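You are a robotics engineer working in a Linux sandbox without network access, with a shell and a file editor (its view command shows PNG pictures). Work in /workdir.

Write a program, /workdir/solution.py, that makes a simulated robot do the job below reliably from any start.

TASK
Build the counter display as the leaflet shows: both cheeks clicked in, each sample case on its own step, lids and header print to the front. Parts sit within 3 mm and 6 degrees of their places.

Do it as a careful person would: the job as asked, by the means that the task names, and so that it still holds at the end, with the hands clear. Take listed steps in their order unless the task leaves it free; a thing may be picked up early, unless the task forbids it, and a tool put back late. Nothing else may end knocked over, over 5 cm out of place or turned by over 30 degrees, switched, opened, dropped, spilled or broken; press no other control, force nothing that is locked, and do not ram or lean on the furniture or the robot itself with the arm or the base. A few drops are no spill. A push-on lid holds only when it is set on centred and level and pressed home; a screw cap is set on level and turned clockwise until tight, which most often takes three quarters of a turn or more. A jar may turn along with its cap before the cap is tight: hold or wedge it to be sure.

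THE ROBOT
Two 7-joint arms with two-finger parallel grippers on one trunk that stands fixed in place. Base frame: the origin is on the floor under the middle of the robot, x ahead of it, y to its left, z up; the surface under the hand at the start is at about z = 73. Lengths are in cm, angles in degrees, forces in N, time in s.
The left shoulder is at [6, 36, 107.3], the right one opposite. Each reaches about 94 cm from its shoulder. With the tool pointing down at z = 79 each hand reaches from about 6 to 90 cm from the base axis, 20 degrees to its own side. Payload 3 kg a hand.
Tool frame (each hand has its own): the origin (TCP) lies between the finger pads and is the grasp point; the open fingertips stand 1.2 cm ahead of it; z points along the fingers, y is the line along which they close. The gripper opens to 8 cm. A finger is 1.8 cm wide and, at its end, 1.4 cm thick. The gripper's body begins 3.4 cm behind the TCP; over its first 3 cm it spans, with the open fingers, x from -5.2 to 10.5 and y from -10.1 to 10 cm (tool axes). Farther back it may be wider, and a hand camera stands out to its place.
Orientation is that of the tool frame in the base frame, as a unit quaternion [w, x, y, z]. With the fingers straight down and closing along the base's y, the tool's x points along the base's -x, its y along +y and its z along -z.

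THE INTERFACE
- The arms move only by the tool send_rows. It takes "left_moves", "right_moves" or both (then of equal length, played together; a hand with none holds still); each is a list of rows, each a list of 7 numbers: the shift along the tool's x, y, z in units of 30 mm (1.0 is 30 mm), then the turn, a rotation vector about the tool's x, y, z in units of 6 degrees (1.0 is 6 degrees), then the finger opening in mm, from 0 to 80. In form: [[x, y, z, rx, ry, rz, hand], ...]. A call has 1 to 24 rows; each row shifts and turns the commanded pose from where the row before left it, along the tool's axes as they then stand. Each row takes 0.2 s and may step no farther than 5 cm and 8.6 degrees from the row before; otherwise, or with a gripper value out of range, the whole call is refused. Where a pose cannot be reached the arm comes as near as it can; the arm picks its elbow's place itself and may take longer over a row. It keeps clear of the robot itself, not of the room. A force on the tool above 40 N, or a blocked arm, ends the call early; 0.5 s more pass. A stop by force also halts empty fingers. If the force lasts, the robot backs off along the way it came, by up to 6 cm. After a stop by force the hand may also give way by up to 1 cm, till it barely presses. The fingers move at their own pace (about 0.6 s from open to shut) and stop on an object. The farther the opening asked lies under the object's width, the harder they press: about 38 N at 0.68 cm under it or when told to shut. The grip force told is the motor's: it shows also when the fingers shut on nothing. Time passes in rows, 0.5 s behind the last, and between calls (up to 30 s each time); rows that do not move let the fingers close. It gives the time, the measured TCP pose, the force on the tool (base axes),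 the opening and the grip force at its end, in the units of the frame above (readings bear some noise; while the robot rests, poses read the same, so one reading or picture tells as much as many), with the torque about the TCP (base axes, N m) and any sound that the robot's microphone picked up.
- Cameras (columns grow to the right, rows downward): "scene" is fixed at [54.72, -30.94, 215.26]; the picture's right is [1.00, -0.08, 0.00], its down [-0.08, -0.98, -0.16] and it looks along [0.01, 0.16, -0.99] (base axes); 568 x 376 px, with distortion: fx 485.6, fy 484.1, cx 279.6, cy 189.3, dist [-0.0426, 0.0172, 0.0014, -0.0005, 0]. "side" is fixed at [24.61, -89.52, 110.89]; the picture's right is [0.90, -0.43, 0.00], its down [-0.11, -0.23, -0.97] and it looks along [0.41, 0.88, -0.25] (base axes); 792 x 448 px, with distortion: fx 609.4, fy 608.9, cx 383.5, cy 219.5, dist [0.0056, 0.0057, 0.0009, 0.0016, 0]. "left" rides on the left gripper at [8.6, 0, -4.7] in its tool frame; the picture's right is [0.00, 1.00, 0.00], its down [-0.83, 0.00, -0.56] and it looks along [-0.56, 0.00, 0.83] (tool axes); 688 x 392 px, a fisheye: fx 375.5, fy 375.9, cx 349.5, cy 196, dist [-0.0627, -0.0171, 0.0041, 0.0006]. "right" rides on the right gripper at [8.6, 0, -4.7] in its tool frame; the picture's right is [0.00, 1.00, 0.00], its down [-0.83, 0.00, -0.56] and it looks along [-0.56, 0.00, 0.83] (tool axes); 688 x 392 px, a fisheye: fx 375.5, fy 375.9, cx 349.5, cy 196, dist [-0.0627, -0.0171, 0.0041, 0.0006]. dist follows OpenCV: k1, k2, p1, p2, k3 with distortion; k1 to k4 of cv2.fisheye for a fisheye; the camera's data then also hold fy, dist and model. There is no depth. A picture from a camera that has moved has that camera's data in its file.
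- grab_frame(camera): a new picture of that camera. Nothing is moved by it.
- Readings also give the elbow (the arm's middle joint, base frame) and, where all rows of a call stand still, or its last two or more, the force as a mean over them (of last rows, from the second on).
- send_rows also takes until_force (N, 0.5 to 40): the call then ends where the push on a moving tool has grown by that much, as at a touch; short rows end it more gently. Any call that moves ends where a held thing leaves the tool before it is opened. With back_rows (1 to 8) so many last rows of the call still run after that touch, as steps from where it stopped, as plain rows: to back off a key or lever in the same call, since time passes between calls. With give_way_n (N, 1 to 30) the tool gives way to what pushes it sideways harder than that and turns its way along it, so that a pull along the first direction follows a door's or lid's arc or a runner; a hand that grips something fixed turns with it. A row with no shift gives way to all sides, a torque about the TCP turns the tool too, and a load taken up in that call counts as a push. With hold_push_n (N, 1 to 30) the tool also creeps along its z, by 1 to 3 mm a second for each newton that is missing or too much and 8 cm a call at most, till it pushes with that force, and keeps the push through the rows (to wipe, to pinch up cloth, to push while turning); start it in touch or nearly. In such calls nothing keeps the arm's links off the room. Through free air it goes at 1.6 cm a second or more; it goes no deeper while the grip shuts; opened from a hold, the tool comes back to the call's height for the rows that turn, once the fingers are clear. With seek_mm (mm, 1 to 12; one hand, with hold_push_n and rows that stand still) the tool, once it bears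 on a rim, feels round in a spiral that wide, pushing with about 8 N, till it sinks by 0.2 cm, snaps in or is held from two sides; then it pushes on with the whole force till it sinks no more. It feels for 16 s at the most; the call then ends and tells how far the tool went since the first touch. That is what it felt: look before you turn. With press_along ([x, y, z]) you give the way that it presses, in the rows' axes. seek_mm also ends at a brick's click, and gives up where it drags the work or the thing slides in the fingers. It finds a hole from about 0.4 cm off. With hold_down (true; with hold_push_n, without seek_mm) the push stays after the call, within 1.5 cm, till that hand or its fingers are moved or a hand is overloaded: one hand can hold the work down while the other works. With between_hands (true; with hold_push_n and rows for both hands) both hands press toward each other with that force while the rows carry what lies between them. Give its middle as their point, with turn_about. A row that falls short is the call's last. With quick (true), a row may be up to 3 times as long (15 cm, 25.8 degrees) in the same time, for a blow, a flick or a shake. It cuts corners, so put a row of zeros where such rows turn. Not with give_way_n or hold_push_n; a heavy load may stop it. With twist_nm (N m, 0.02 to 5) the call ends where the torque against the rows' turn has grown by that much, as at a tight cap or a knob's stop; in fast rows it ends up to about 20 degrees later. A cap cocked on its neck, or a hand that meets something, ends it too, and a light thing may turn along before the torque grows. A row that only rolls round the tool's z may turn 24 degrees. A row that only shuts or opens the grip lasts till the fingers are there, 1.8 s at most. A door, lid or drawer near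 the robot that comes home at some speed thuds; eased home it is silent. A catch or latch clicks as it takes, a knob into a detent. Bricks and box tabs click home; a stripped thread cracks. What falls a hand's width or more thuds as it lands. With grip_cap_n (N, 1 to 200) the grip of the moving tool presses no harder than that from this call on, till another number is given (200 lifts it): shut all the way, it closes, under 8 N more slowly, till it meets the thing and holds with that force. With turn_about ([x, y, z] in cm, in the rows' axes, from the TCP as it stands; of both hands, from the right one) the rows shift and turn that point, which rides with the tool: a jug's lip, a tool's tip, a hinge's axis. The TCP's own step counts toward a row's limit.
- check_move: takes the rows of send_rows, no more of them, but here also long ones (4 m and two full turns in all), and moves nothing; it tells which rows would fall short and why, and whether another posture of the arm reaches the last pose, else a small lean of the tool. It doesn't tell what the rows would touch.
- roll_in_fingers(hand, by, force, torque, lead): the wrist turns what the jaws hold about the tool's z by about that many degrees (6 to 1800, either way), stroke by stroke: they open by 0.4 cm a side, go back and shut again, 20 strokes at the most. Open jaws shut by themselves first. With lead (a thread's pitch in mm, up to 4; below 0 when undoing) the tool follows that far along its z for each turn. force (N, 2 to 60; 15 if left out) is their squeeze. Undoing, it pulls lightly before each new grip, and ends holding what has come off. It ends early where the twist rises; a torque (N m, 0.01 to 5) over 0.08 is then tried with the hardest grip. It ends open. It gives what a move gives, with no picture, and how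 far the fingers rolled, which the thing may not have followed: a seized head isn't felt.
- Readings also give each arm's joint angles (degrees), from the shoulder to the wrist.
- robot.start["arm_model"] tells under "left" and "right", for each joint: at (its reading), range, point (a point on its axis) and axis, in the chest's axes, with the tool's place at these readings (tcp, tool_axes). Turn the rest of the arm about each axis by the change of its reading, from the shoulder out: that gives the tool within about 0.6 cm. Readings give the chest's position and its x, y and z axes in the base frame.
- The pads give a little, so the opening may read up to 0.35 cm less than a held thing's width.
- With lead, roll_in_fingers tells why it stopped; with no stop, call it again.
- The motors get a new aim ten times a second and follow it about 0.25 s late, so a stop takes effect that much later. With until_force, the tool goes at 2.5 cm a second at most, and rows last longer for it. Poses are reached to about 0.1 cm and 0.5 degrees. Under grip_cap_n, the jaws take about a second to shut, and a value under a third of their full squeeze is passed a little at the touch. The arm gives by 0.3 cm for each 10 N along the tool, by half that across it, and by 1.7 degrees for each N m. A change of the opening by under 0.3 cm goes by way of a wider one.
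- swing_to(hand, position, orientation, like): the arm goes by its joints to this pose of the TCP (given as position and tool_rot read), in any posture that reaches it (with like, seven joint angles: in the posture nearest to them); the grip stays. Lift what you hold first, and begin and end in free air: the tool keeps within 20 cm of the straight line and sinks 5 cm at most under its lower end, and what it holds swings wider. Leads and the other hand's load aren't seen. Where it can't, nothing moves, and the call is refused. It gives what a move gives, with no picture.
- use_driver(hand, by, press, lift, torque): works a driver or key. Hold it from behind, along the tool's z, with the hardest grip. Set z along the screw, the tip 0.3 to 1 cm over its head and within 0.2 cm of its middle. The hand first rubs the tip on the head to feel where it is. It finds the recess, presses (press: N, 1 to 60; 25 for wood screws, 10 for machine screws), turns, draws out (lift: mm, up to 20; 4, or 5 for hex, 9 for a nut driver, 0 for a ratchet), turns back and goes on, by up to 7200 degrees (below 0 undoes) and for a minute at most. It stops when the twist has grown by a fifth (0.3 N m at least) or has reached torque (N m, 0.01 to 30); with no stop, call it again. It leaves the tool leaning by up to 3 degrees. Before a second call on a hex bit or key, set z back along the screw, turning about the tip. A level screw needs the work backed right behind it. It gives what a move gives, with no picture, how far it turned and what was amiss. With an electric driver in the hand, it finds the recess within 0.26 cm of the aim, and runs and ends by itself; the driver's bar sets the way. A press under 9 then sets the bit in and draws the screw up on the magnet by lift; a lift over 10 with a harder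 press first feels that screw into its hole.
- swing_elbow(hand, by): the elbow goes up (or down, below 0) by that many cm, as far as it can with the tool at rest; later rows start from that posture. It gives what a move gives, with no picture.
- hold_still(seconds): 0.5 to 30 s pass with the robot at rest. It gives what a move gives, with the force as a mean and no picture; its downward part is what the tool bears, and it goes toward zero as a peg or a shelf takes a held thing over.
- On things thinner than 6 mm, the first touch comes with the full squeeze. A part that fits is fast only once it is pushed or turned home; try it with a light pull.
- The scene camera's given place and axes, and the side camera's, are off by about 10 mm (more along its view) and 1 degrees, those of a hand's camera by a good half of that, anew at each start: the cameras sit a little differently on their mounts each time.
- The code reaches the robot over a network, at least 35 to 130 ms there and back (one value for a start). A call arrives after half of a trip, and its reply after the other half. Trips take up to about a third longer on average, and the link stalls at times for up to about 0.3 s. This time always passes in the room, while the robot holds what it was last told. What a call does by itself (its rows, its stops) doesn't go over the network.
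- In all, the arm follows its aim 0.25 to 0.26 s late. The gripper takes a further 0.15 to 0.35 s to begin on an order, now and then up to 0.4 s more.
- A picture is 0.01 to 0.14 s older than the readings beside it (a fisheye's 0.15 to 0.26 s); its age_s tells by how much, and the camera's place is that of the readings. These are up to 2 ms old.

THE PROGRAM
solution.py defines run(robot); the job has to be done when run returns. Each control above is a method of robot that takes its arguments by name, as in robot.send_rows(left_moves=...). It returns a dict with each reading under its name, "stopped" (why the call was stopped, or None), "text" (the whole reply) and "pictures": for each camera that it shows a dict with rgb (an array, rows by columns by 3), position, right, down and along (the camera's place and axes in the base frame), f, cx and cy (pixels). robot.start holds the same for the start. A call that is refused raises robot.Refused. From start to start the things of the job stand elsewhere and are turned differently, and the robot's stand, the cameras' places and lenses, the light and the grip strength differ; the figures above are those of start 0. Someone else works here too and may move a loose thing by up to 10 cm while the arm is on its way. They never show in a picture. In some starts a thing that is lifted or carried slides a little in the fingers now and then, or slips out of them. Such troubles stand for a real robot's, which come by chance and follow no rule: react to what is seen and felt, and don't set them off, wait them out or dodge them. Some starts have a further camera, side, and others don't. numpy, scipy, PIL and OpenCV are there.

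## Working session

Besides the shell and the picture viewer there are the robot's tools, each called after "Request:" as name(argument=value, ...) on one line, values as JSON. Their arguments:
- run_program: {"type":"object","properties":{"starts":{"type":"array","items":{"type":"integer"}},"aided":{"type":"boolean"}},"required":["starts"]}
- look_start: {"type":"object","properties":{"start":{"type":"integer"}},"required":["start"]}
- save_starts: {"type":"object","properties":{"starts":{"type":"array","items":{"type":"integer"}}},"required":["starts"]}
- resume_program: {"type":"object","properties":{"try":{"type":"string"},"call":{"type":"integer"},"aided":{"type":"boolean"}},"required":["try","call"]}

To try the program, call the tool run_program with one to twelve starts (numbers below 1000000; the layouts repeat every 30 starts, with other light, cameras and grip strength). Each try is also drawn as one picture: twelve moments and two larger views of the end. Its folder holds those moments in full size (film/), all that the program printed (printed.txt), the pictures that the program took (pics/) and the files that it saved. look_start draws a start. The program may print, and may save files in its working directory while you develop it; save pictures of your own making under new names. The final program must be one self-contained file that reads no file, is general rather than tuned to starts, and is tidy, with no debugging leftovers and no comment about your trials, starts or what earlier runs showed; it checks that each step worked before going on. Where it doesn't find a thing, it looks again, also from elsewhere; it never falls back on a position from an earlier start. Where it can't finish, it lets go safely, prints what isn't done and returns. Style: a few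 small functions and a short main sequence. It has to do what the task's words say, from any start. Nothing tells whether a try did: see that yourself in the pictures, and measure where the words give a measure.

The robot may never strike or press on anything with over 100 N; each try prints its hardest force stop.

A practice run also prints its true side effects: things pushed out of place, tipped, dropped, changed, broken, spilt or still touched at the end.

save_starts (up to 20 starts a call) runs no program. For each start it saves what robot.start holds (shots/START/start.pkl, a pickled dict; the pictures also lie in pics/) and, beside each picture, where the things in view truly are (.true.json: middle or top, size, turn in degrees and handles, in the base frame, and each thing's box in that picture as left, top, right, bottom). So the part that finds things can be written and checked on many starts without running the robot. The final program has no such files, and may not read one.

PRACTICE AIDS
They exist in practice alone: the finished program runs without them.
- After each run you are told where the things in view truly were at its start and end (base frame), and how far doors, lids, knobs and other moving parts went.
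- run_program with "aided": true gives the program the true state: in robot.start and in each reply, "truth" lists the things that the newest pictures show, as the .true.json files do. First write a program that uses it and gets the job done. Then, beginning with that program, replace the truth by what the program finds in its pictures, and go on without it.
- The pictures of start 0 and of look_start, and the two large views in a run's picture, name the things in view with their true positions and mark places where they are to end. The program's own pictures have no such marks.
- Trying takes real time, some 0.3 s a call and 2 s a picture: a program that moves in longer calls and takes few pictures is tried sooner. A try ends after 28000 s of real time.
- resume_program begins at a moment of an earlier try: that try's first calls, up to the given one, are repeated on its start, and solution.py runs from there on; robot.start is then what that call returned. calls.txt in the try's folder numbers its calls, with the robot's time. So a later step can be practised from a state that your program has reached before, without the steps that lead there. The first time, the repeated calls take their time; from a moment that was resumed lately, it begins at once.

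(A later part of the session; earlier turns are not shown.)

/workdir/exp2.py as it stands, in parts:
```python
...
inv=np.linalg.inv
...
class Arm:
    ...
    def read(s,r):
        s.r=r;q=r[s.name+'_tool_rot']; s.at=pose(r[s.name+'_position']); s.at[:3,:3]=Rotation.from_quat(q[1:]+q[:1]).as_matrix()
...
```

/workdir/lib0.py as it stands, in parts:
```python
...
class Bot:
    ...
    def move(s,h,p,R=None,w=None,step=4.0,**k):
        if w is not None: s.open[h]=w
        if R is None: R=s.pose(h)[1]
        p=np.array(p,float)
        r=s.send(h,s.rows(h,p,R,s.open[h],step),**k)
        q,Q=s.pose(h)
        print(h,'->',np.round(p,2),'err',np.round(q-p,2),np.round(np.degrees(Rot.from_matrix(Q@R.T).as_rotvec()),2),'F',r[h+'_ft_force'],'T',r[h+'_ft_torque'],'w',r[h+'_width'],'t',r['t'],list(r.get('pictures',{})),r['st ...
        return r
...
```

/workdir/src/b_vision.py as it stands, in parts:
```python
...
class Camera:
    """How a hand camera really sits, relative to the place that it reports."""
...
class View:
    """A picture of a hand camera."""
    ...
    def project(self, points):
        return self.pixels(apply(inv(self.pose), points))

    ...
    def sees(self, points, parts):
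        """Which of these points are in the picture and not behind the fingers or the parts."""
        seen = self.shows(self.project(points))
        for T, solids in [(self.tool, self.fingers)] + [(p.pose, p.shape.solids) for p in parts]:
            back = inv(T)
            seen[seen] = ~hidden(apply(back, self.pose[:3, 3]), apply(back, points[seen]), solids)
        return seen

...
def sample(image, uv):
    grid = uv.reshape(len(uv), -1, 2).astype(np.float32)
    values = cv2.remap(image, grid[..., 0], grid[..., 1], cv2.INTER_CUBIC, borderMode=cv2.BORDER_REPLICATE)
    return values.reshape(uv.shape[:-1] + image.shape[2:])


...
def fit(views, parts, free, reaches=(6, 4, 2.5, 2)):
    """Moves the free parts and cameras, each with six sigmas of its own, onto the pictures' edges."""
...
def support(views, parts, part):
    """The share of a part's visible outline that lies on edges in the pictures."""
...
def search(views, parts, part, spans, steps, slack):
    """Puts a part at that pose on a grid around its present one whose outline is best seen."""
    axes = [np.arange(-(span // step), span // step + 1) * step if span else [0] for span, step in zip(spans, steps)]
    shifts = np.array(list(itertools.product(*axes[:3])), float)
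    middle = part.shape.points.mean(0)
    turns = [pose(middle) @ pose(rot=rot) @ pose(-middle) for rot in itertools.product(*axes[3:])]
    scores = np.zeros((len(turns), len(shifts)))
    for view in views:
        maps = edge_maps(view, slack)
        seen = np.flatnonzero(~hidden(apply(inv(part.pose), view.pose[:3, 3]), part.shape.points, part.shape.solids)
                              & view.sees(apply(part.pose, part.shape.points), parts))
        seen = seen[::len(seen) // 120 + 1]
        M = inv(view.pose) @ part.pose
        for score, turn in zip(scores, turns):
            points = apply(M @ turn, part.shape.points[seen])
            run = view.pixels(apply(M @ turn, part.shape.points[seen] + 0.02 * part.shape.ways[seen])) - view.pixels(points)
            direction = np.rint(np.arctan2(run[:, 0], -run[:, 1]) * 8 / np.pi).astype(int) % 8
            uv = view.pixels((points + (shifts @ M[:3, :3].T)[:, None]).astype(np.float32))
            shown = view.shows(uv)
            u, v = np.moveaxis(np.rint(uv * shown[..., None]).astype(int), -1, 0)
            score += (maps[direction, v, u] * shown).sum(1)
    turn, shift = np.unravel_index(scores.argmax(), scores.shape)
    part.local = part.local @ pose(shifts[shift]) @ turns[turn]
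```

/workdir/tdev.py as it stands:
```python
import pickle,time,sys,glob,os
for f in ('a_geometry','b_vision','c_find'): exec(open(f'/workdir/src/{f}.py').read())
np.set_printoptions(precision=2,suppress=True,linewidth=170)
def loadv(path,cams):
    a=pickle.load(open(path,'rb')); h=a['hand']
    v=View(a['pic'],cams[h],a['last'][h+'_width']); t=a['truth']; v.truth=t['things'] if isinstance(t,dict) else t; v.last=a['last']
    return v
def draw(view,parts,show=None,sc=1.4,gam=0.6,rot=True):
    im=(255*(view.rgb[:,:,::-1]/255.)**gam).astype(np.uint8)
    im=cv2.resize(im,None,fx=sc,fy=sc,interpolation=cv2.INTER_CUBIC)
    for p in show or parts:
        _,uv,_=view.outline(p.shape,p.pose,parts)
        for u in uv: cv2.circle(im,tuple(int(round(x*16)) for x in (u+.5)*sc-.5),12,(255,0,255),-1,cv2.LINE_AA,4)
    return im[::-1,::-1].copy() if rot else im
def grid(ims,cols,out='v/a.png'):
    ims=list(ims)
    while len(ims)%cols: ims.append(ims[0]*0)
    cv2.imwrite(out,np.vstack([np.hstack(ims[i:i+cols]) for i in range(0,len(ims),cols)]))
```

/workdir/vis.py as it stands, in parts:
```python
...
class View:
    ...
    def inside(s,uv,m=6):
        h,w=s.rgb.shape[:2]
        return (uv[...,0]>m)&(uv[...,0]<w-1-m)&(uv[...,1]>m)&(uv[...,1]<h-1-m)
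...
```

```bash
cd /workdir; cat > src/a_geometry.py <<'EOF'
"""Builds the counter display: two cheeks, five lips, five sample cases, the header card.

Lengths are in cm, angles in degrees, poses are 4x4 matrices.  Every part has its origin in the
middle of its bottom face, z up and x through its thickness; the foot's x points to the back of the
display.  Parts are found by fitting their outlines to the pictures of the hand cameras.  One hand
carries a part, and the other hand's camera checks how it lies in the fingers before it goes in.
"""
import functools
import itertools
import math

import cv2
import numpy as np
from numpy.linalg import inv, norm
from scipy.spatial.transform import Rotation


class Trouble(Exception):
    """A step did not work."""


# ---------------------------------------------------------------- poses

def pose(xyz=(0, 0, 0), rot=(0, 0, 0)):
    T = np.eye(4)
    T[:3, :3] = Rotation.from_rotvec(rot, degrees=True).as_matrix()
    T[:3, 3] = xyz
    return T


def six(T):
    """Shift and rotation vector of a pose."""
    return np.r_[T[:3, 3], Rotation.from_matrix(T[:3, :3]).as_rotvec(degrees=True)]


def apply(T, points):
    return np.asarray(points) @ T[:3, :3].T + T[:3, 3]


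def up(T, height):
    return pose((0, 0, height)) @ T


def turn(yaw):
    return pose(rot=(0, 0, yaw))


def heading(T):
    return math.degrees(math.atan2(-T[0, 1], T[1, 1]))


def upright(T):
    return pose(T[:3, 3], (0, 0, heading(T)))


def tool(xyz, yaw=0, lean=0):
    """A hand pointing down, its camera facing yaw, its wrist leaning to the camera's side."""
    return pose(xyz, (0, 0, yaw)) @ pose(rot=(0, 180 - lean, 0))


def steps(A, B, length, angle=7.5):
    """Poses from A (left out) to B; the heading turns without passing 180 degrees."""
    yaw = heading(B) - heading(A)
    rest = six(inv(A) @ turn(-yaw) @ B)[3:]
    shift = B[:3, 3] - A[:3, 3]
    count = max(1, math.ceil(norm(shift) / length), math.ceil((abs(yaw) + norm(rest)) / angle))
    return [pose(A[:3, 3] + shift * s, (0, 0, yaw * s)) @ pose(-A[:3, 3]) @ A @ pose(rot=rest * s)
            for s in np.arange(1, count + 1) / count]


# ---------------------------------------------------------------- shapes

def prism(profile, x0, x1):
    """Bounding planes of a convex, counter-clockwise (y, z) profile drawn out along x."""
    a = np.array(profile, float)
    side = np.roll(a, -1, 0) - a
    ny, nz = (np.c_[side[:, 1], -side[:, 0]] / norm(side, axis=1)[:, None]).T
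    return np.vstack([np.c_[0 * ny, ny, nz, ny * a[:, 0] + nz * a[:, 1]],
                      [1, 0, 0, max(x0, x1)], [-1, 0, 0, -min(x0, x1)]])


def rims(profile, x0, x1):
    """The edges of such a prism."""
    edges = []
    for a, b in zip(profile, profile[1:] + profile[:1]):
        edges += [((x0, *a), (x1, *a))] + [((x, *a), (x, *b)) for x in (x0, x1)]
    return edges


def rectangle(y0, y1, z0, z1):
    return [(min(y0, y1), z0), (max(y0, y1), z0), (max(y0, y1), z1), (min(y0, y1), z1)]


def box(x0, x1, *rest):
    return prism(rectangle(*rest), x0, x1)


class Shape:
    """Convex solids, and points with directions along the edges that show in pictures."""

    def __init__(self, solids, edges, gap=0.4):
        self.solids = np.array(solids)
        points, ways = [], []
        for a, b in np.array(edges, float):
            length = norm(b - a)
            marks = np.linspace(0.3, length - 0.3, int((length - 0.6) / gap) + 2) if length > 0.9 else [length / 2]
            points += [a + (b - a) * m / length for m in marks]
            ways += [(b - a) / length] * len(marks)
        self.points, self.ways = np.array(points), np.array(ways)
        low, high = self.points.min(0), self.points.max(0)
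        self.middle, self.size = (low + high) / 2, high - low


def boxes(*sizes, gap=0.4, shortest=0.0):
    edges = [edge for size in sizes for edge in rims(rectangle(*size[2:]), *size[:2])]
    return Shape([box(*size) for size in sizes], [edge for edge in edges if math.dist(*edge) > shortest], gap)


def cheek_shape(side):
    """A cheek, its y toward the front of the display; the lips' rails are on its inner face."""
    rails = [box(-side * 0.4, -side * 0.8, y - 0.5, y + 0.5, 6.3 - y / 2, 9.3 - y / 2) for y in range(10, -10, -4)]
    rails.append(box(-side * 0.4, -side * 0.8, -10.5, -9.5, 9.3, 14.8))
    profile = [(-10.63, 0), (10.63, 0), (10.63, 5.57), (-10.63, 15.8)]
    return Shape([prism(profile, -0.4, 0.4), *rails], rims(profile, -0.4, 0.4))


def foot_shape():
    xs, zs = (-10.6, -6.6, -2.6, 1.4, 5.4, 10.6), (1.8, 3.8, 5.8, 7.8, 9.8)
    solids = [box(-11.6, 11.6, -8.8, 8.8, 0, 0.6)] + [box(x, 10.6, -6.55, 6.55, 0, z) for x, z in zip(xs, zs)]
    edges = [((x, -6.55, z), (x, 6.55, z)) for i, z in enumerate(zs) for x in xs[i:i + 2]][1:]
    for s in (1, -1):
        solids += [box(-11.6, 11.6, s * 7.65, s * 8.8, 0, 1.8), box(s * 10.78, s * 11.6, -8.8, 8.8, 0, 1.8)]
        edges += [((s * 11.58, -8.8, 1.8), (s * 11.58, 8.8, 1.8)), ((-11.6, s * 8.8, 1.8), (11.6, s * 8.8, 1.8)),
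                  ((-10.78, s * 7.65, 1.8), (10.78, s * 7.65, 1.8))]
        edges += [((xs[i], s * 6.55, z), (xs[i + 1], s * 6.55, z)) for i, z in enumerate(zs)]
        edges += [((x, s * 6.55, z - 2), (x, s * 6.55, z)) for x, z in zip(xs[1:], zs[1:])]
    return Shape(solids, edges)


@functools.lru_cache(None)
def hand_shape(width):
    """Body, rear block, camera, wrist and fingers in the tool frame."""
    fingers = [size for w, s in ((width / 2, 1), (-width / 2, -1))
               for size in ((-0.9, 0.9, w, w + s * 1.45, -1.1, 1.2), (-1.1, 1.1, w, w + s * 2.6, -3.4, -1.1))]
    return boxes((-1.9, 1.9, -10.2, 10.2, -10.8, -3.4), (-5.2, -1.9, -1.7, 1.7, -8, -4.4),
                 (1.9, 10.8, -1.5, 1.5, -8, -4.9), (-4.4, 4.4, -4.4, 4.4, -26, -10.8), *fingers, gap=1.2)


FOOT = foot_shape()
LIP = boxes((-0.15, 0.15, -6.55, 6.55, 0, 3.8))
CASE = boxes((-1.15, 1.15, -6.15, 6.15, 0.1, 7.9), shortest=3)
HEADER = boxes((-0.15, 0.15, -6.55, 6.55, 0, 15.2))


class Part:
    """A thing with a pose of its own, or one given relative to the hand or part that holds it."""

    def __init__(self, name, shape, local=None):
        self.name, self.shape, self.local, self.base = name, shape, local, None

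    @property
    def pose(self):
        return self.local if self.base is None else self.base.pose @ self.local

    def put(self, T, base=None):
        self.base, self.local = base, T if base is None else inv(base.pose) @ T


def hidden(eye, points, solids):
    """Which points lie behind one of the solids, seen from the eye."""
    way = eye - points
    start = points + way * (0.06 / norm(way, axis=1))[:, None]
    room = solids[:, :, 3:] - 0.002 - solids[:, :, :3] @ start.T
    rate = solids[:, :, :3] @ way.T
    t = room / np.where(abs(rate) < 1e-9, 1e-9, rate)
    return (np.where(rate <= -1e-9, t, 0).max(1).clip(0) < np.where(rate > -1e-9, t, 1).min(1).clip(None, 1)).any(0)


def outside(points, solids):
    """About how far each point lies outside the solids; below 0 inside."""
    return (solids[:, :, :3] @ points.T - solids[:, :, 3:]).max(1).min(0)


def clearance(shape, T, parts):
    """About how near a shape at that pose comes to the parts."""
    nearest = 5.0
    for part in parts:
        M, other = inv(part.pose) @ T, part.shape
        if norm(apply(M, shape.middle) - other.middle) < (norm(shape.size) + norm(other.size)) / 2 + nearest:
            nearest = min(nearest, outside(apply(M, shape.points), other.solids).min(),
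                          outside(apply(inv(M), other.points), shape.solids).min())
    return nearest
EOF
python - <<'EOF'
s=open('/workdir/src/b_vision.py').read()
s=s.replace('''    middle = part.shape.points.mean(0)
    turns = [pose(middle) @ pose(rot=rot) @ pose(-middle) for rot in itertools.product(*axes[3:])]''','''    turns = [pose(part.shape.middle, rot) @ pose(-part.shape.middle) for rot in itertools.product(*axes[3:])]''')
s=s.replace("for score, turn in zip(scores, turns):","for score, T in zip(scores, turns):").replace("apply(M @ turn,","apply(M @ T,")
s=s.replace('''    turn, shift = np.unravel_index(scores.argmax(), scores.shape)
    part.local = part.local @ pose(shifts[shift]) @ turns[turn]''','''    best_turn, best_shift = np.unravel_index(scores.argmax(), scores.shape)
    part.local = part.local @ pose(shifts[best_shift]) @ turns[best_turn]''')
s=s.replace('''        seen = seen[::len(seen) // 120 + 1]
''','''        if len(seen) == 0:
            continue
        seen = seen[::len(seen) // 120 + 1]
''')
open('/workdir/src/b_vision.py','w').write(s)
EOF
cat > t1.py <<'EOF'
from tdev import *
res={}
for s in (7,22,23,16,15,2):
    cams={'left':Camera(),'right':Camera()}; R=f'runs/006_start{s}/'
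    ov=[loadv(R+h+'_over.pkl',cams) for h in cams]
    F=np.array([t for v in ov for t in v.truth if 'left cheek' in t['name']][0]['centre'])+[1,-14.3,-7.8]
    foot=Part('foot',FOOT,pose((62,0,74.2))); t0=time.process_time()
    search(ov,[],foot,(20,20,0,0,0,24),(1,1,1,1,1,4),5); a=six(foot.pose)-np.r_[F,0,0,0]
    ch=[Part('c',cheek_shape(k),foot.pose@pose((0,k*16,0),(0,0,90))) for k in (1,-1)]
    for c in ch: search(ov,[foot],c,(5,8,0,0,0,8),(.5,1,1,1,1,4),5)
    print(s,'coarse',a,[six(inv(pose(F))@c.pose)[[0,1,5]] for c in ch])
    parts=[foot]+ch
    MS=(0.6,0.6,0.6,0.7,0.7,0.7)
    V=[loadv(R+h+'_cal%d.pkl'%i,cams) for h in cams for i in range(5)]
    for h,c in cams.items():
        fit([v for v in ov+V if v.camera is c],parts,{c:MS,foot:(2,2,.5,.01,.01,3)},(14,12,9,6,4,3,2,2))
    for c in ch:
        search(V,[foot],c,(1.2,1.5,0,1,0,3),(.15,.3,1,1,1,1),3)
        fit(V,parts,{c:(.2,.2,.1,.01,1,1)},(2.5,2,2))
    free={c:MS for c in cams.values()}; free[foot]=(2,2,.5,.01,.01,3)
    fit(V+ov,parts,free,(3,2,2))
    print('   joint',six(cams['left'].local),six(cams['right'].local),six(foot.pose)-np.r_[F,0,0,0],np.round([support([v],parts,foot) for v in V],2),'%.1f'%(time.process_time()-t0))
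    print('   cheeks',[(six(inv(pose(F+(-1,k*14.5,0),(0,0,90)))@c.pose),round(support(V,parts,c),2)) for c,k in zip(ch,(1,-1))])
    res[s]=dict(cams={h:c.local for h,c in cams.items()},parts=[p.local for p in parts])
pickle.dump(res,open('cal006.pkl','wb'))
EOF
python t1.py
```

```text
7 coarse [ 0.2 -0.5  0.   0.   0.   0. ] [array([-0.8, 14. , 90. ]), array([ -1.8, -14.5,  90. ])]
   joint [ 0.61 -0.43  1.59  0.24 -0.79 -0.54] [ 0.49 -0.17  0.26  0.38 -0.11  0.46] [-0.2   0.18 -2.07 -0.    0.   -0.77] [0.37 0.38 0.32 0.43 0.52 0.55 0.4  0.46 0.43 0.55] 15.3
   cheeks [(array([-0.41,  0.15, -0.02,  0.  ,  0.1 , -0.05]), 0.54), (array([ 0.01,  0.27, -0.09,  1.  , -0.07, -0.87]), 0.66)]
22 coarse [ 0.2 -0.5  0.   0.   0.   0. ] [array([-0.8, 13.5, 90. ]), array([ -0.8, -15. ,  90. ])]
   joint [ 0.41  0.15  0.39  0.24  0.03 -0.1 ] [ 0.15  0.06 -1.1   0.14  0.37 -0.29] [ 0.01  0.   -0.12  0.   -0.    0.15] [0.95 0.94 0.96 0.93 0.93 0.94 0.87 0.94 0.87 0.9 ] 14.7
   cheeks [(array([ 0.06,  0.01, -0.03,  1.  , -0.14,  0.44]), 0.8), (array([-0.04,  0.  , -0.07,  1.  ,  0.38, -0.19]), 0.76)]
23 coarse [-0.8 -0.5  0.   0.   0.   0. ] [array([-0.8, 14. , 90. ]), array([ -0.8, -15. ,  90. ])]
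   joint [-0.37 -0.17  0.53 -0.36  0.12 -0.11] [ 0.32 -0.07 -0.36 -0.58  0.11 -0.24] [-0.07  0.03 -0.19 -0.   -0.   -0.06] [0.95 0.92 0.97 0.94 0.91 0.95 0.91 0.92 0.9  0.87] 14.5
   cheeks [(array([ 0.08,  0.03, -0.05,  0.  , -0.46, -0.05]), 0.78), (array([-0.02,  0.03, -0.08,  0.  ,  0.56, -0.22]), 0.78)]
16 coarse [ 0.2 -0.5  0.   0.   0.   0. ] [array([-0.8, 14.5, 90. ]), array([ -0.8, -14.5,  90. ])]
   joint [-0.31 -0.1   0.69  0.34 -0.13  0.31] [ 0.4   0.37  0.03 -0.02 -0.18 -0.32] [ 0.02  0.05 -0.12  0.   -0.    0.06] [0.98 0.92 0.98 0.94 0.93 0.96 0.92 0.94 0.89 0.88] 15.9
   cheeks [(array([ 0.08,  0.  , -0.01,  1.  , -0.27,  0.32]), 0.82), (array([ 0.04,  0.01, -0.05,  1.  ,  0.4 , -0.28]), 0.79)]
15 coarse [0.2 0.5 0.  0.  0.  0. ] [array([-0.8, 15. , 90. ]), array([ -0.8, -14. ,  90. ])]
   joint [-0.43  0.52  0.25  0.4   0.07  0.37] [-0.51 -0.49  0.8  -0.31  0.46 -0.09] [-0.01 -0.07 -0.12 -0.   -0.   -0.02] [0.96 0.92 0.98 0.94 0.9  0.96 0.88 0.98 0.93 0.86] 15.4
   cheeks [(array([-0.  , -0.14, -0.15,  0.  ,  0.21,  0.08]), 0.87), (array([-0.05,  0.08, -0.04,  1.  , -0.03, -0.07]), 0.82)]
2 coarse [0.2 0.5 0.  0.  0.  0. ] [array([ 0.2, 14. , 90. ]), array([ -0.8, -15. ,  90. ])]
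   joint [-0.28  0.4  -1.58  0.24  0.43 -0.16] [ 0.22  0.09 -0.33 -0.02  0.44 -0.41] [ 0.   -0.02 -0.08 -0.    0.    0.16] [0.96 0.96 0.96 0.94 0.94 0.97 0.95 0.97 0.9  0.93] 15.2
   cheeks [(array([ 0.03, -0.03, -0.05,  0.  , -0.3 ,  0.21]), 0.85), (array([-0.05,  0.02, -0.01,  1.  ,  0.08, -0.09]), 0.8)]
```

```bash
cd /workdir; cat > src/c_find.py <<'EOF'


# ---------------------------------------------------------------- telling parts by colour and print

HUES = {"red": (355, 14), "yellow": (48, 14), "green": (135, 32), "blue": (220, 20), "orange": (22, 12)}
CELL = 0.2


def likeness(rgb, colour):
    """How much each pixel of a plan view looks like a part of that colour."""
    if colour == "clear":                                      # the cut edge of a clear lip shines
        grey = rgb.mean(2) + 5
        ridge = grey / cv2.morphologyEx(grey, cv2.MORPH_OPEN, np.ones((5, 5))) - 1
        return cv2.GaussianBlur(ridge / 0.3, (0, 0), 0.7).clip(0, 1)
    matt = cv2.morphologyEx(rgb.clip(0, 255), cv2.MORPH_OPEN, np.ones((4, 4)))
    hue, saturation, value = cv2.split(cv2.cvtColor(matt, cv2.COLOR_RGB2HSV))
    if colour == "black":
        return ((70 - value) / 30).clip(0, 1) * ((30 - saturation * value) / 12).clip(0, 1)
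    middle, width = HUES[colour]
    return ((2 - abs((hue - middle + 180) % 360 - 180) / width / 0.75).clip(0, 1)
            * ((saturation * value / (value + 10) - 0.3) / 0.2).clip(0, 1))


def find_tops(views, frame, side, colour, size, known):
    """Poses on one side of a frame at which the views agree on the top of a box of that colour, best first."""
    x, y = np.meshgrid(np.arange(-32, 20, CELL), side * 28 + np.arange(-24, 24, CELL), indexing="ij")
    points = apply(frame, np.stack([x, y, np.full_like(x, size[2])], -1))
    coarse = points[::4, ::4]
    carved, count = np.ones(x.shape, np.float32), np.zeros(x.shape)
    for view in views:
        seen = view.sees(coarse.reshape(-1, 3), known).reshape(coarse.shape[:2])
        seen = cv2.resize(seen.astype(np.float32), x.shape[::-1]) > 0.9
        carved[seen] = np.minimum(carved, likeness(sample(view.rgb, view.project(points)), colour))[seen]
        count += seen
    carved *= count >= 2
    marks = np.arange(-45, 46) * CELL
    yaws, scores = np.arange(-90, 90, 3), []
    for yaw in np.radians(yaws):
        beyond = np.maximum(abs(marks[:, None] * np.cos(yaw) + marks * np.sin(yaw)) - size[0] / 2,
                            abs(marks * np.cos(yaw) - marks[:, None] * np.sin(yaw)) - size[1] / 2)
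        inner, ring = (0.5 - beyond / CELL).clip(0, 1), (beyond > 0.3) & (beyond < 0.9)
        scores.append(cv2.filter2D(carved, -1, inner / inner.sum() - ring / ring.sum()))
    best, yaw = np.max(scores, 0), yaws[np.argmax(scores, 0)]
    while best.max() > 0.4:
        at = np.unravel_index(best.argmax(), best.shape)
        T = pose((x[at], y[at], 0), (0, 0, yaw[at]))
        yield frame @ T
        near = abs(apply(inv(T), np.stack([x, y, 0 * x], -1)))
        best[(near[..., 0] < size[0] + 1.5) & (near[..., 1] < size[1])] = 0


def face_picture(view, part, parts, heights):
    """The face of a part that is turned to the camera, spread flat: colours, what is seen, and where."""
    toward = np.sign(apply(inv(part.pose), view.pose[:3, 3])[0])
    across, z = np.meshgrid(np.arange(-5.2, 5.2, 0.05), np.arange(*heights, 0.05))
    points = apply(part.pose, np.stack([0 * z + toward * part.shape.size[0] / 2, toward * across, z], -1))
    seen = cv2.erode(view.sees(points.reshape(-1, 3), parts).reshape(z.shape).astype(np.uint8), np.ones((13, 13))) > 0
    return sample(view.rgb, view.project(points)), seen, across, z


def print_contrast(view, part, parts):
    """How much busier a face is where a lid or header has its lettering; None if too little is seen."""
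    rgb, seen, across, z = face_picture(view, part, parts, (2, 5.8) if part.shape is CASE else (4, 14))
    grey = np.sqrt(rgb.clip(0).max(2) + 10)
    detail = abs(cv2.GaussianBlur(grey, (0, 0), 1.2) - cv2.GaussianBlur(grey, (0, 0), 4))
    if part.shape is CASE:
        lettered = [abs(across - column) < 0.55 for column in (-3.3, -1.2, 2.6)]
        blank = [abs(across - column) < 0.3 for column in (-4.7, 0.3, 4.2)]
    else:
        lettered, blank = [z > 9], [z < 6.5]
    levels = [[detail[zone & seen].mean() for zone in zones if (zone & seen).sum() > 250] for zones in (lettered, blank)]
    return np.median(levels[0]) / np.median(levels[1]) if all(levels) else None
EOF
cat > src/d_arms.py <<'EOF'


# ---------------------------------------------------------------- arms

class Arm(Part):
    """A hand: its measured pose, the pose that it is told to hold, and its camera."""

    def __init__(self, robot, name, side):
        super().__init__(name, None)
        self.robot, self.side, self.camera = robot, side, Camera()
        self.read(robot.start)
        self.aim, self.opening = self.pose, 8.0

    def read(self, reply):
        w, x, y, z = reply[f"{self.name}_tool_rot"]
        self.local = pose(reply[f"{self.name}_position"], Rotation.from_quat((x, y, z, w)).as_rotvec(degrees=True))
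        self.width = reply[f"{self.name}_width"]
        self.shape = hand_shape(round(self.width, 1))
        self.reply = reply

    def reaches(self, T, spare=0.5):
        """Whether the wrist is within the arm's length, and the hand's turn within its range."""
        wrist = T[:3, 3] - 20.7 * T[:3, 2] - (6, 36 * self.side, 107.3)
        along = wrist @ T[:3, 2]
        return (math.hypot(along, norm(wrist - along * T[:3, 2]) - 8.8) < 71.9 - spare
                and -125 < -self.side * heading(T) < 170)

    def go(self, *path, step=4.0, rest=0, **options):
        """Moves through the poses.  Tells whether a touch that was asked for ended the move."""
        rows = []
        for corner in path:
            rows += [np.zeros(6)] * bool(rows)
            for T in steps(self.aim, corner, step):
                rows.append(six(inv(self.aim) @ T) / (3, 3, 3, 6, 6, 6))
                self.aim = T
        rows = [[*map(float, row), 10.0 * self.opening] for row in rows + [np.zeros(6)] * rest]
        for first in range(0, len(rows), 24):
            self.read(self.robot.send_rows(**{f"{self.name}_moves": rows[first:first + 24]}, **options))
            stopped = self.reply["stopped"]
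            if stopped or "out of reach" in self.reply["text"]:
                self.aim = self.pose
                if stopped and "until_force" in options:
                    return True
                raise Trouble(f"the {self.name} hand did not get there: {stopped or 'out of reach'}")
        return False

    def settle(self, T):
        """Goes to a pose and takes out what the arm misses it by."""
        self.go(T)
        miss = T[:3, 3] - self.pose[:3, 3]
        if norm(miss[:2]) > 0.05:
            self.go(pose(miss) @ self.aim)

    def fingers(self, opening):
        self.opening = opening
        self.go(rest=5)

    def picture(self):
        self.read(self.robot.hold_still(seconds=0.5))
        return View(self.robot.grab_frame(camera=self.name)["pictures"][self.name], self.camera, self.width)


class Bench:
    """The two arms and all that is known to stand on the kit board."""

    def __init__(self, robot):
        self.arms = {side: Arm(robot, name, side) for name, side in (("left", 1), ("right", -1))}
        self.foot = Part("foot", FOOT, pose((62, 0, BOARD)))
        self.parts = [self.foot]

    def things(self, but=()):
        return [thing for thing in self.parts + list(self.arms.values()) if thing not in but]

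    def room(self, arm, T):
        """How near a hand at that pose, with what it holds, comes to the parts and the board."""
        load = [part for part in self.parts if part.base is arm]
        others = [part for part in self.parts if part not in load]
        bodies = [(arm.shape, T)] + [(part.shape, T @ part.local) for part in load]
        return min(min(clearance(shape, at, others), apply(at, shape.points)[:, 2].min() - BOARD - 1)
                   for shape, at in bodies)

    def route(self, arm, goal):
        """The lowest way to a pose that passes clear above everything."""
        start = arm.aim
        if all(self.room(arm, T) > 2 for T in [start] + steps(start, goal, 2.5, 10)):
            return [goal]
        for level in max(start[2, 3], goal[2, 3]) + np.arange(0, 30, 1.5):
            a, b = (up(T, level - T[2, 3]) for T in (start, goal))
            if all(self.room(arm, T) > 1.2 for T in [a] + steps(a, b, 2, 10)):
                return [T for T, last in ((a, start), (b, a), (goal, b)) if not np.allclose(T, last, atol=1e-3)]
        raise Trouble(f"no clear way for the {arm.name} hand")

    def travel(self, arm, goal):
        """Goes to a pose; the other hand is parked first if it is in the way."""
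        route, other = self.route(arm, goal), self.arms[-arm.side]
        passed = [T for a, b in zip([arm.aim] + route, route) for T in steps(a, b, 3, 15)]
        if other.aim[1, 3] * other.side < PARK[1] - 1 and any(clearance(arm.shape, T, [other]) < 4.5 for T in passed):
            self.park(other)
        arm.go(*route)

    def park(self, arm):
        arm.go(*self.route(arm, tool(np.multiply(PARK, (1, arm.side, 1)))))

    def aim_camera(self, arm, target, distance, yaw, lean, shy=False):
        """Points a hand's camera at a point, as nearly as the arm can; if shy, well off the other hand."""
        changes = itertools.product((0, 3, 6, 10), (0, 15, -15, 30), (0, 10, -10, 20, 30, 40))
        for farther, outward, lower in sorted(changes, key=lambda c: 3 * c[0] + abs(c[1]) + abs(c[2])):
            T = tool((0, 0, 0), yaw - arm.side * outward, lean + lower)
            T = pose(target - apply(T @ MOUNT, (0, 0, distance + farther))) @ T
            if (arm.reaches(T) and self.room(arm, T) > 2.5
                    and not (shy and clearance(arm.shape, T, [self.arms[-arm.side]]) < 4.9)):
                return self.travel(arm, T)
        raise Trouble(f"the {arm.name} hand finds no place to look from")

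    def look(self, arm, frame, target, distance, yaw, lean, shy=False):
        """A picture of a point; the point and the yaw are given in a frame."""
        arm.opening = 8.0
        self.aim_camera(arm, apply(frame, target), distance, heading(frame) + yaw, lean, shy)
        return arm.picture()
EOF
sed -i 's/^class Trouble(Exception):/BOARD = 74.2               # height of the kit board on the table\nPARK = (45, 42, 110)       # where the left hand is out of the way; the right one opposite\n\n\nclass Trouble(Exception):/' src/a_geometry.py; sed -n 1,30p src/a_geometry.py
```

```text
"""Builds the counter display: two cheeks, five lips, five sample cases, the header card.

Lengths are in cm, angles in degrees, poses are 4x4 matrices.  Every part has its origin in the
middle of its bottom face, z up and x through its thickness; the foot's x points to the back of the
display.  Parts are found by fitting their outlines to the pictures of the hand cameras.  One hand
carries a part, and the other hand's camera checks how it lies in the fingers before it goes in.
"""
import functools
import itertools
import math

import cv2
import numpy as np
from numpy.linalg import inv, norm
from scipy.spatial.transform import Rotation


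BOARD = 74.2               # height of the kit board on the table
PARK = (45, 42, 110)       # where the left hand is out of the way; the right one opposite


class Trouble(Exception):
    """A step did not work."""


# ---------------------------------------------------------------- poses

def pose(xyz=(0, 0, 0), rot=(0, 0, 0)):
    T = np.eye(4)
    T[:3, :3] = Rotation.from_rotvec(rot, degrees=True).as_matrix()
```

```bash
cd /workdir; sed -n 8,52p runs/005_start4/printed.txt | grep -v truth | cut -c1-420; head -c 1500 runs/005_start4/calls.txt
```

```text
r look [49.75 -1.8  99.63] e [-0.06, -0.66, 0.12, -0.33, 0.19, -0.35] F [0.8, -0.5, -0.7] [0.01, -0.01, 0.02] w 8.03 0.0 t 17.3 ['right hand out of reach, approached as far as the arm can: row 7 (row 7: the arm would meet the other arm; short by 0.7 cm and 0.0 degrees)']
l touch [57.51  7.57 84.11] e [0.01, -0.03, 0.71, 0.03, -0.06, -0.23] F [-0.4, -0.1, -0.6] [-0.06, 0.05, -0.02] w 0.77 41.3 t 20.9 ["stopped in row 8 (left hand): the force on the tool changed by as much as was asked; the commanded pose now lies on the row's line, as far along as the tool got"]
l press [57.51  7.58 84.11] e [0.0, 0.01, 0.15, -0.0, -0.0, 0.0] F [0.1, -0.9, -0.4] [-0.02, 0.03, 0.0] w 0.77 40.7 t 23.5 
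l press [57.51  7.57 84.1 ] e [0.0, 0.0, 0.29, -0.0, -0.0, 0.0] F [-0.2, -0.6, 3.2] [-0.01, 0.0, 0.02] w 0.77 41.1 t 24.6 
l press [57.52  7.6  84.09] e [0.01, 0.03, 0.43, -0.24, 0.0, 0.08] F [-1.2, -1.5, 5.5] [-0.06, 0.09, 0.03] w 0.77 41.2 t 25.8 
l press [57.51  7.51 83.97] e [0.0, -0.06, 0.46, -0.0, -0.0, 0.0] F [-1.5, 0.0, 8.1] [0.07, 0.24, 0.02] w 0.77 40.9 t 27.0 ['heard: snap']
l press [57.51  7.51 83.97] e [0.0, -0.06, 0.61, -0.0, -0.0, 0.0] F [-0.2, 0.4, 8.9] [0.05, 0.04, 0.14] w 0.77 41.1 t 28.2 
l press [57.51  7.51 83.97] e [0.0, -0.06, 0.76, -0.0, -0.0, 0.0] F [-4.0, 1.8, 13.1] [0.08, 0.21, -0.02] w 0.77 40.9 t 29.4 
l press [57.51  7.51 83.97] e [0.0, -0.06, 0.91, -0.0, -0.0, 0.0] F [-2.3, 1.0, 13.7] [0.08, 0.34, -0.05] w 0.77 41.2 t 30.5 
l press [57.52  7.51 83.97] e [0.01, -0.06, 1.06, -0.11, -0.11, -0.02] F [-2.3, 1.5, 14.7] [0.1, 0.1, 0.12] w 0.77 40.9 t 31.7 
l unload [57.52  7.51 83.97] e [0.01, -0.06, 0.46, -0.0, -0.11, 0.0] F [0.7, -0.8, 3.9] [0.04, -0.06, 0.1] w 0.77 40.7 t 34.0 
l pull [57.51  7.69 84.13] e [0.0, 0.12, 0.02, 0.36, -0.0, -0.07] F [-0.2, 0.8, -8.1] [0.18, 0.08, -0.07] w 0.77 41.3 t 35.2 
l open [57.57  7.72 84.12] e [0.06, 0.15, 0.01, 0.13, -0.0, -0.1] F [-0.9, -0.2, 0.8] [-0.04, 0.02, 0.01] w 2.38 0.0 t 38.0 
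l  [57.62  7.85 99.42] e [0.12, 0.25, -3.98, 0.36, 0.18, 0.74] F [0.1, 0.7, -0.6] [-0.03, 0.02, -0.01] w 2.38 0.1 t 40.4 ['stops so far: 1, the hardest at 40 N', 'stopped in row 5 (left hand): the force on the tool passed its limit at 40 N (the readings are from after the stop) (hand on the other arm); the commanded pose is now the measured one']
l  [ 49.76  25.52 106.19] e [-0.04, 0.02, -0.01, -0.13, -0.32, -0.39] F [-0.8, 0.2, 0.4] [-0.04, -0.01, -0.02] w 2.38 0.1 t 43.5 ['stops so far: 1, the hardest at 40 N']
r  [ 56.28 -14.6   89.42] e [-0.22, -0.6, 0.02, -0.36, 0.05, 0.07] F [-0.6, 0.7, 0.1] [-0.02, -0.01, 0.03] w 3.02 0.0 t 46.5 ['stops so far: 1, the hardest at 40 N']
r  [ 56.27 -14.67  83.47] e [-0.23, -0.67, 0.07, -0.23, 0.05, -0.03] F [0.3, -0.2, 0.3] [-0.02, -0.02, 0.0] w 3.02 0.1 t 47.7 ['stops so far: 1, the hardest at 40 N']
r shut [ 56.27 -14.36  83.51] e [-0.23, -0.36, 0.11, 0.81, -0.06, -0.01] F [0.1, 6.1, 0.0] [0.49, -0.01, -0.16] w 0.77 40.8 t 50.6 ['stops so far: 1, the hardest at 40 N']
r lift [ 56.32 -14.72  87.49] e [-0.18, -0.72, 0.09, -0.23, -0.06, -0.03] F [0.3, -0.5, -1.6] [0.0, 0.07, -0.02] w 0.8 41.4 t 53.3 ['stops so far: 1, the hardest at 40 N']
r  [57.25 -7.28 87.56] e [-0.25, -0.68, 0.16, -0.23, -0.06, -0.03] F [-0.7, 1.5, -1.1] [0.01, 0.03, 0.02] w 0.8 41.4 t 54.7 ['stops so far: 1, the hardest at 40 N']
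r  [57.34 -7.23 86.09] e [-0.16, -0.63, 0.19, -0.23, -0.06, -0.03] F [-0.3, 0.1, -1.0] [0.02, 0.03, 0.01] w 0.8 41.0 t 56.1 ['stops so far: 1, the hardest at 40 N']
l look [49.76  2.23 99.55] e [-0.05, 0.09, 0.04, 0.16, -0.12, 0.21] F [0.0, -1.2, -0.2] [0.01, 0.01, 0.0] w 2.38 0.0 t 59.4 ['stops so far: 1, the hardest at 40 N']
r touch [57.36 -7.26 85.37] e [-0.14, -0.66, 1.97, -0.23, -0.17, -0.03] F [-0.5, 1.0, -1.6] [-0.01, 0.04, 0.01] w 0.79 40.5 t 63.6 ['stops so far: 1, the hardest at 40 N', "stopped in row 5 (right hand): the force on the tool changed by as much as was asked; the commanded pose now lies on the row's line, as far along as the tool got"]
r press [57.38 -7.25 85.36] e [0.02, 0.01, 0.14, 0.0, -0.11, 0.0] F [0.2, 0.1, 2.6] [0.01, -0.03, -0.03] w 0.78 41.2 t 65.9 ['stops so far: 1, the hardest at 40 N']
r press [57.38 -7.29 85.36] e [0.02, -0.03, 0.29, 0.23, -0.11, 0.03] F [2.4, 1.2, 4.7] [0.07, -0.04, 0.01] w 0.78 41.1 t 67.3 ['stops so far: 1, the hardest at 40 N']
r press [57.38 -7.23 85.36] e [0.02, 0.03, 0.44, -0.11, -0.11, -0.01] F [1.1, -0.7, 9.9] [-0.06, 0.26, -0.05] w 0.79 41.3 t 68.5 ['stops so far: 1, the hardest at 40 N']
r press [57.38 -7.25 85.36] e [0.02, 0.01, 0.59, 0.0, -0.11, 0.0] F [1.3, -0.4, 12.2] [-0.01, 0.03, -0.02] w 0.77 41.1 t 69.7 ['stops so far: 1, the hardest at 40 N']
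r press [57.37 -7.25 85.36] e [0.01, 0.01, 0.74, 0.0, -0.11, 0.0] F [0.8, 0.6, 13.7] [-0.02, 0.07, -0.03] w 0.77 41.3 t 70.8 ['stops so far: 1, the hardest at 40 N']
r press [57.37 -7.24 85.36] e [0.01, 0.02, 0.89, 0.0, -0.11, 0.0] F [0.4, -1.4, 20.4] [-0.03, 0.1, -0.05] w 0.77 40.9 t 72.0 ['stops so far: 1, the hardest at 40 N']
r press [57.37 -7.22 85.35] e [0.01, 0.04, 1.03, -0.02, -0.11, 0.11] F [0.6, -1.4, 22.2] [-0.14, 0.13, 0.01] w 0.8 41.2 t 73.2 ['stops so far: 1, the hardest at 40 N']
r press [57.36 -7.18 85.31] e [0.0, 0.08, 1.14, -0.02, -0.11, 0.11] F [0.8, -2.3, 26.8] [-0.14, 0.16, -0.03] w 0.8 40.5 t 74.4 ['stops so far: 1, the hardest at 40 N']
r unload [57.36 -7.2  85.32] e [0.0, 0.06, 0.55, 0.0, -0.11, 0.0] F [0.6, 0.0, 11.6] [-0.03, 0.06, -0.04] w 0.8 41.0 t 76.7 ['stops so far: 1, the hardest at 40 N']
r pull [57.32 -7.31 85.38] e [-0.04, -0.05, 0.01, 0.0, 0.11, -0.0] F [0.1, 0.4, -1.3] [-0.02, 0.04, 0.0] w 0.8 40.7 t 77.9 ['stops so far: 1, the hardest at 40 N']
r open [57.32 -7.31 85.37] e [-0.04, -0.05, 0.0, 0.0, 0.11, -0.0] F [-1.0, 0.0, 0.6] [0.0, 0.0, -0.04] w 2.38 0.1 t 79.8 ['stops so far: 1, the hardest at 40 N']
r  [57.76 -7.39 98.06] e [0.26, -0.79, -5.34, -1.21, 0.64, -1.32] F [1.8, 0.3, -0.6] [-0.03, 0.18, 0.01] w 2.38 0.0 t 81.4 ['stops so far: 2, the hardest at 40 N', 'stopped in row 5 (left hand): the force on the tool passed its limit at 40 N (the readings are from after the stop); the commanded pose is now the measured one']
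1 1.9 s send_rows
2 4.2 s send_rows
3 5.5 s send_rows
4 6.6 s hold_still
5 6.7 s grab_frame
6 8.7 s send_rows
7 9.8 s hold_still
8 9.8 s grab_frame
9 11.4 s send_rows
10 12.8 s send_rows
11 14.1 s send_rows
12 15.2 s hold_still
13 15.3 s grab_frame
14 17.3 s send_rows
15 18.4 s hold_still
16 18.4 s grab_frame
17 20.9 s send_rows
18 22.0 s hold_still
19 22.1 s grab_frame
20 23.5 s send_rows
21 24.6 s send_rows
22 25.8 s send_rows
23 27.0 s send_rows
24 28.2 s send_rows
25 29.4 s send_rows
26 30.5 s send_rows
27 31.7 s send_rows
28 32.8 s hold_still
29 32.9 s grab_frame
30 34.0 s send_rows
31 35.2 s send_rows
32 38.0 s send_rows
33 40.4 s send_rows
34 41.5 s hold_still
35 41.6 s grab_frame
36 43.5 s send_rows
37 46.5 s send_rows
38 47.7 s send_rows
39 48.7 s hold_still
40 48.8 s grab_frame
41 50.6 s send_rows
42 51.7 s hold_still
43 51.7 s grab_frame
44 53.3 s send_rows
45 54.7 s send_rows
46 56.1 s send_rows
47 57.1 s hold_still
48 57.2 s grab_frame
49 59.4 s send_rows
50 60.4 s hold_still
51 60.5 s grab_frame
52 63.6 s send_rows
53 64.7 s hold_still
54 64.8 s grab_frame
55 65.9 s send_rows
56 67.3 s send_rows
57 68.5 s send_rows
58 69.7 s send_rows
59 70.8 s send_rows
60 72.0 s send_rows
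61 73.2 s send_rows
62 74.4 s send_rows
63 75.4 s hold_still
64 75.5 s grab_frame
65 76.7 s send_rows
66 77.9 s send_rows
67 79.8 s send_rows
68 81.4 s send_rows
69 82.5 s hold_still
70 82.6 s grab_frame
```

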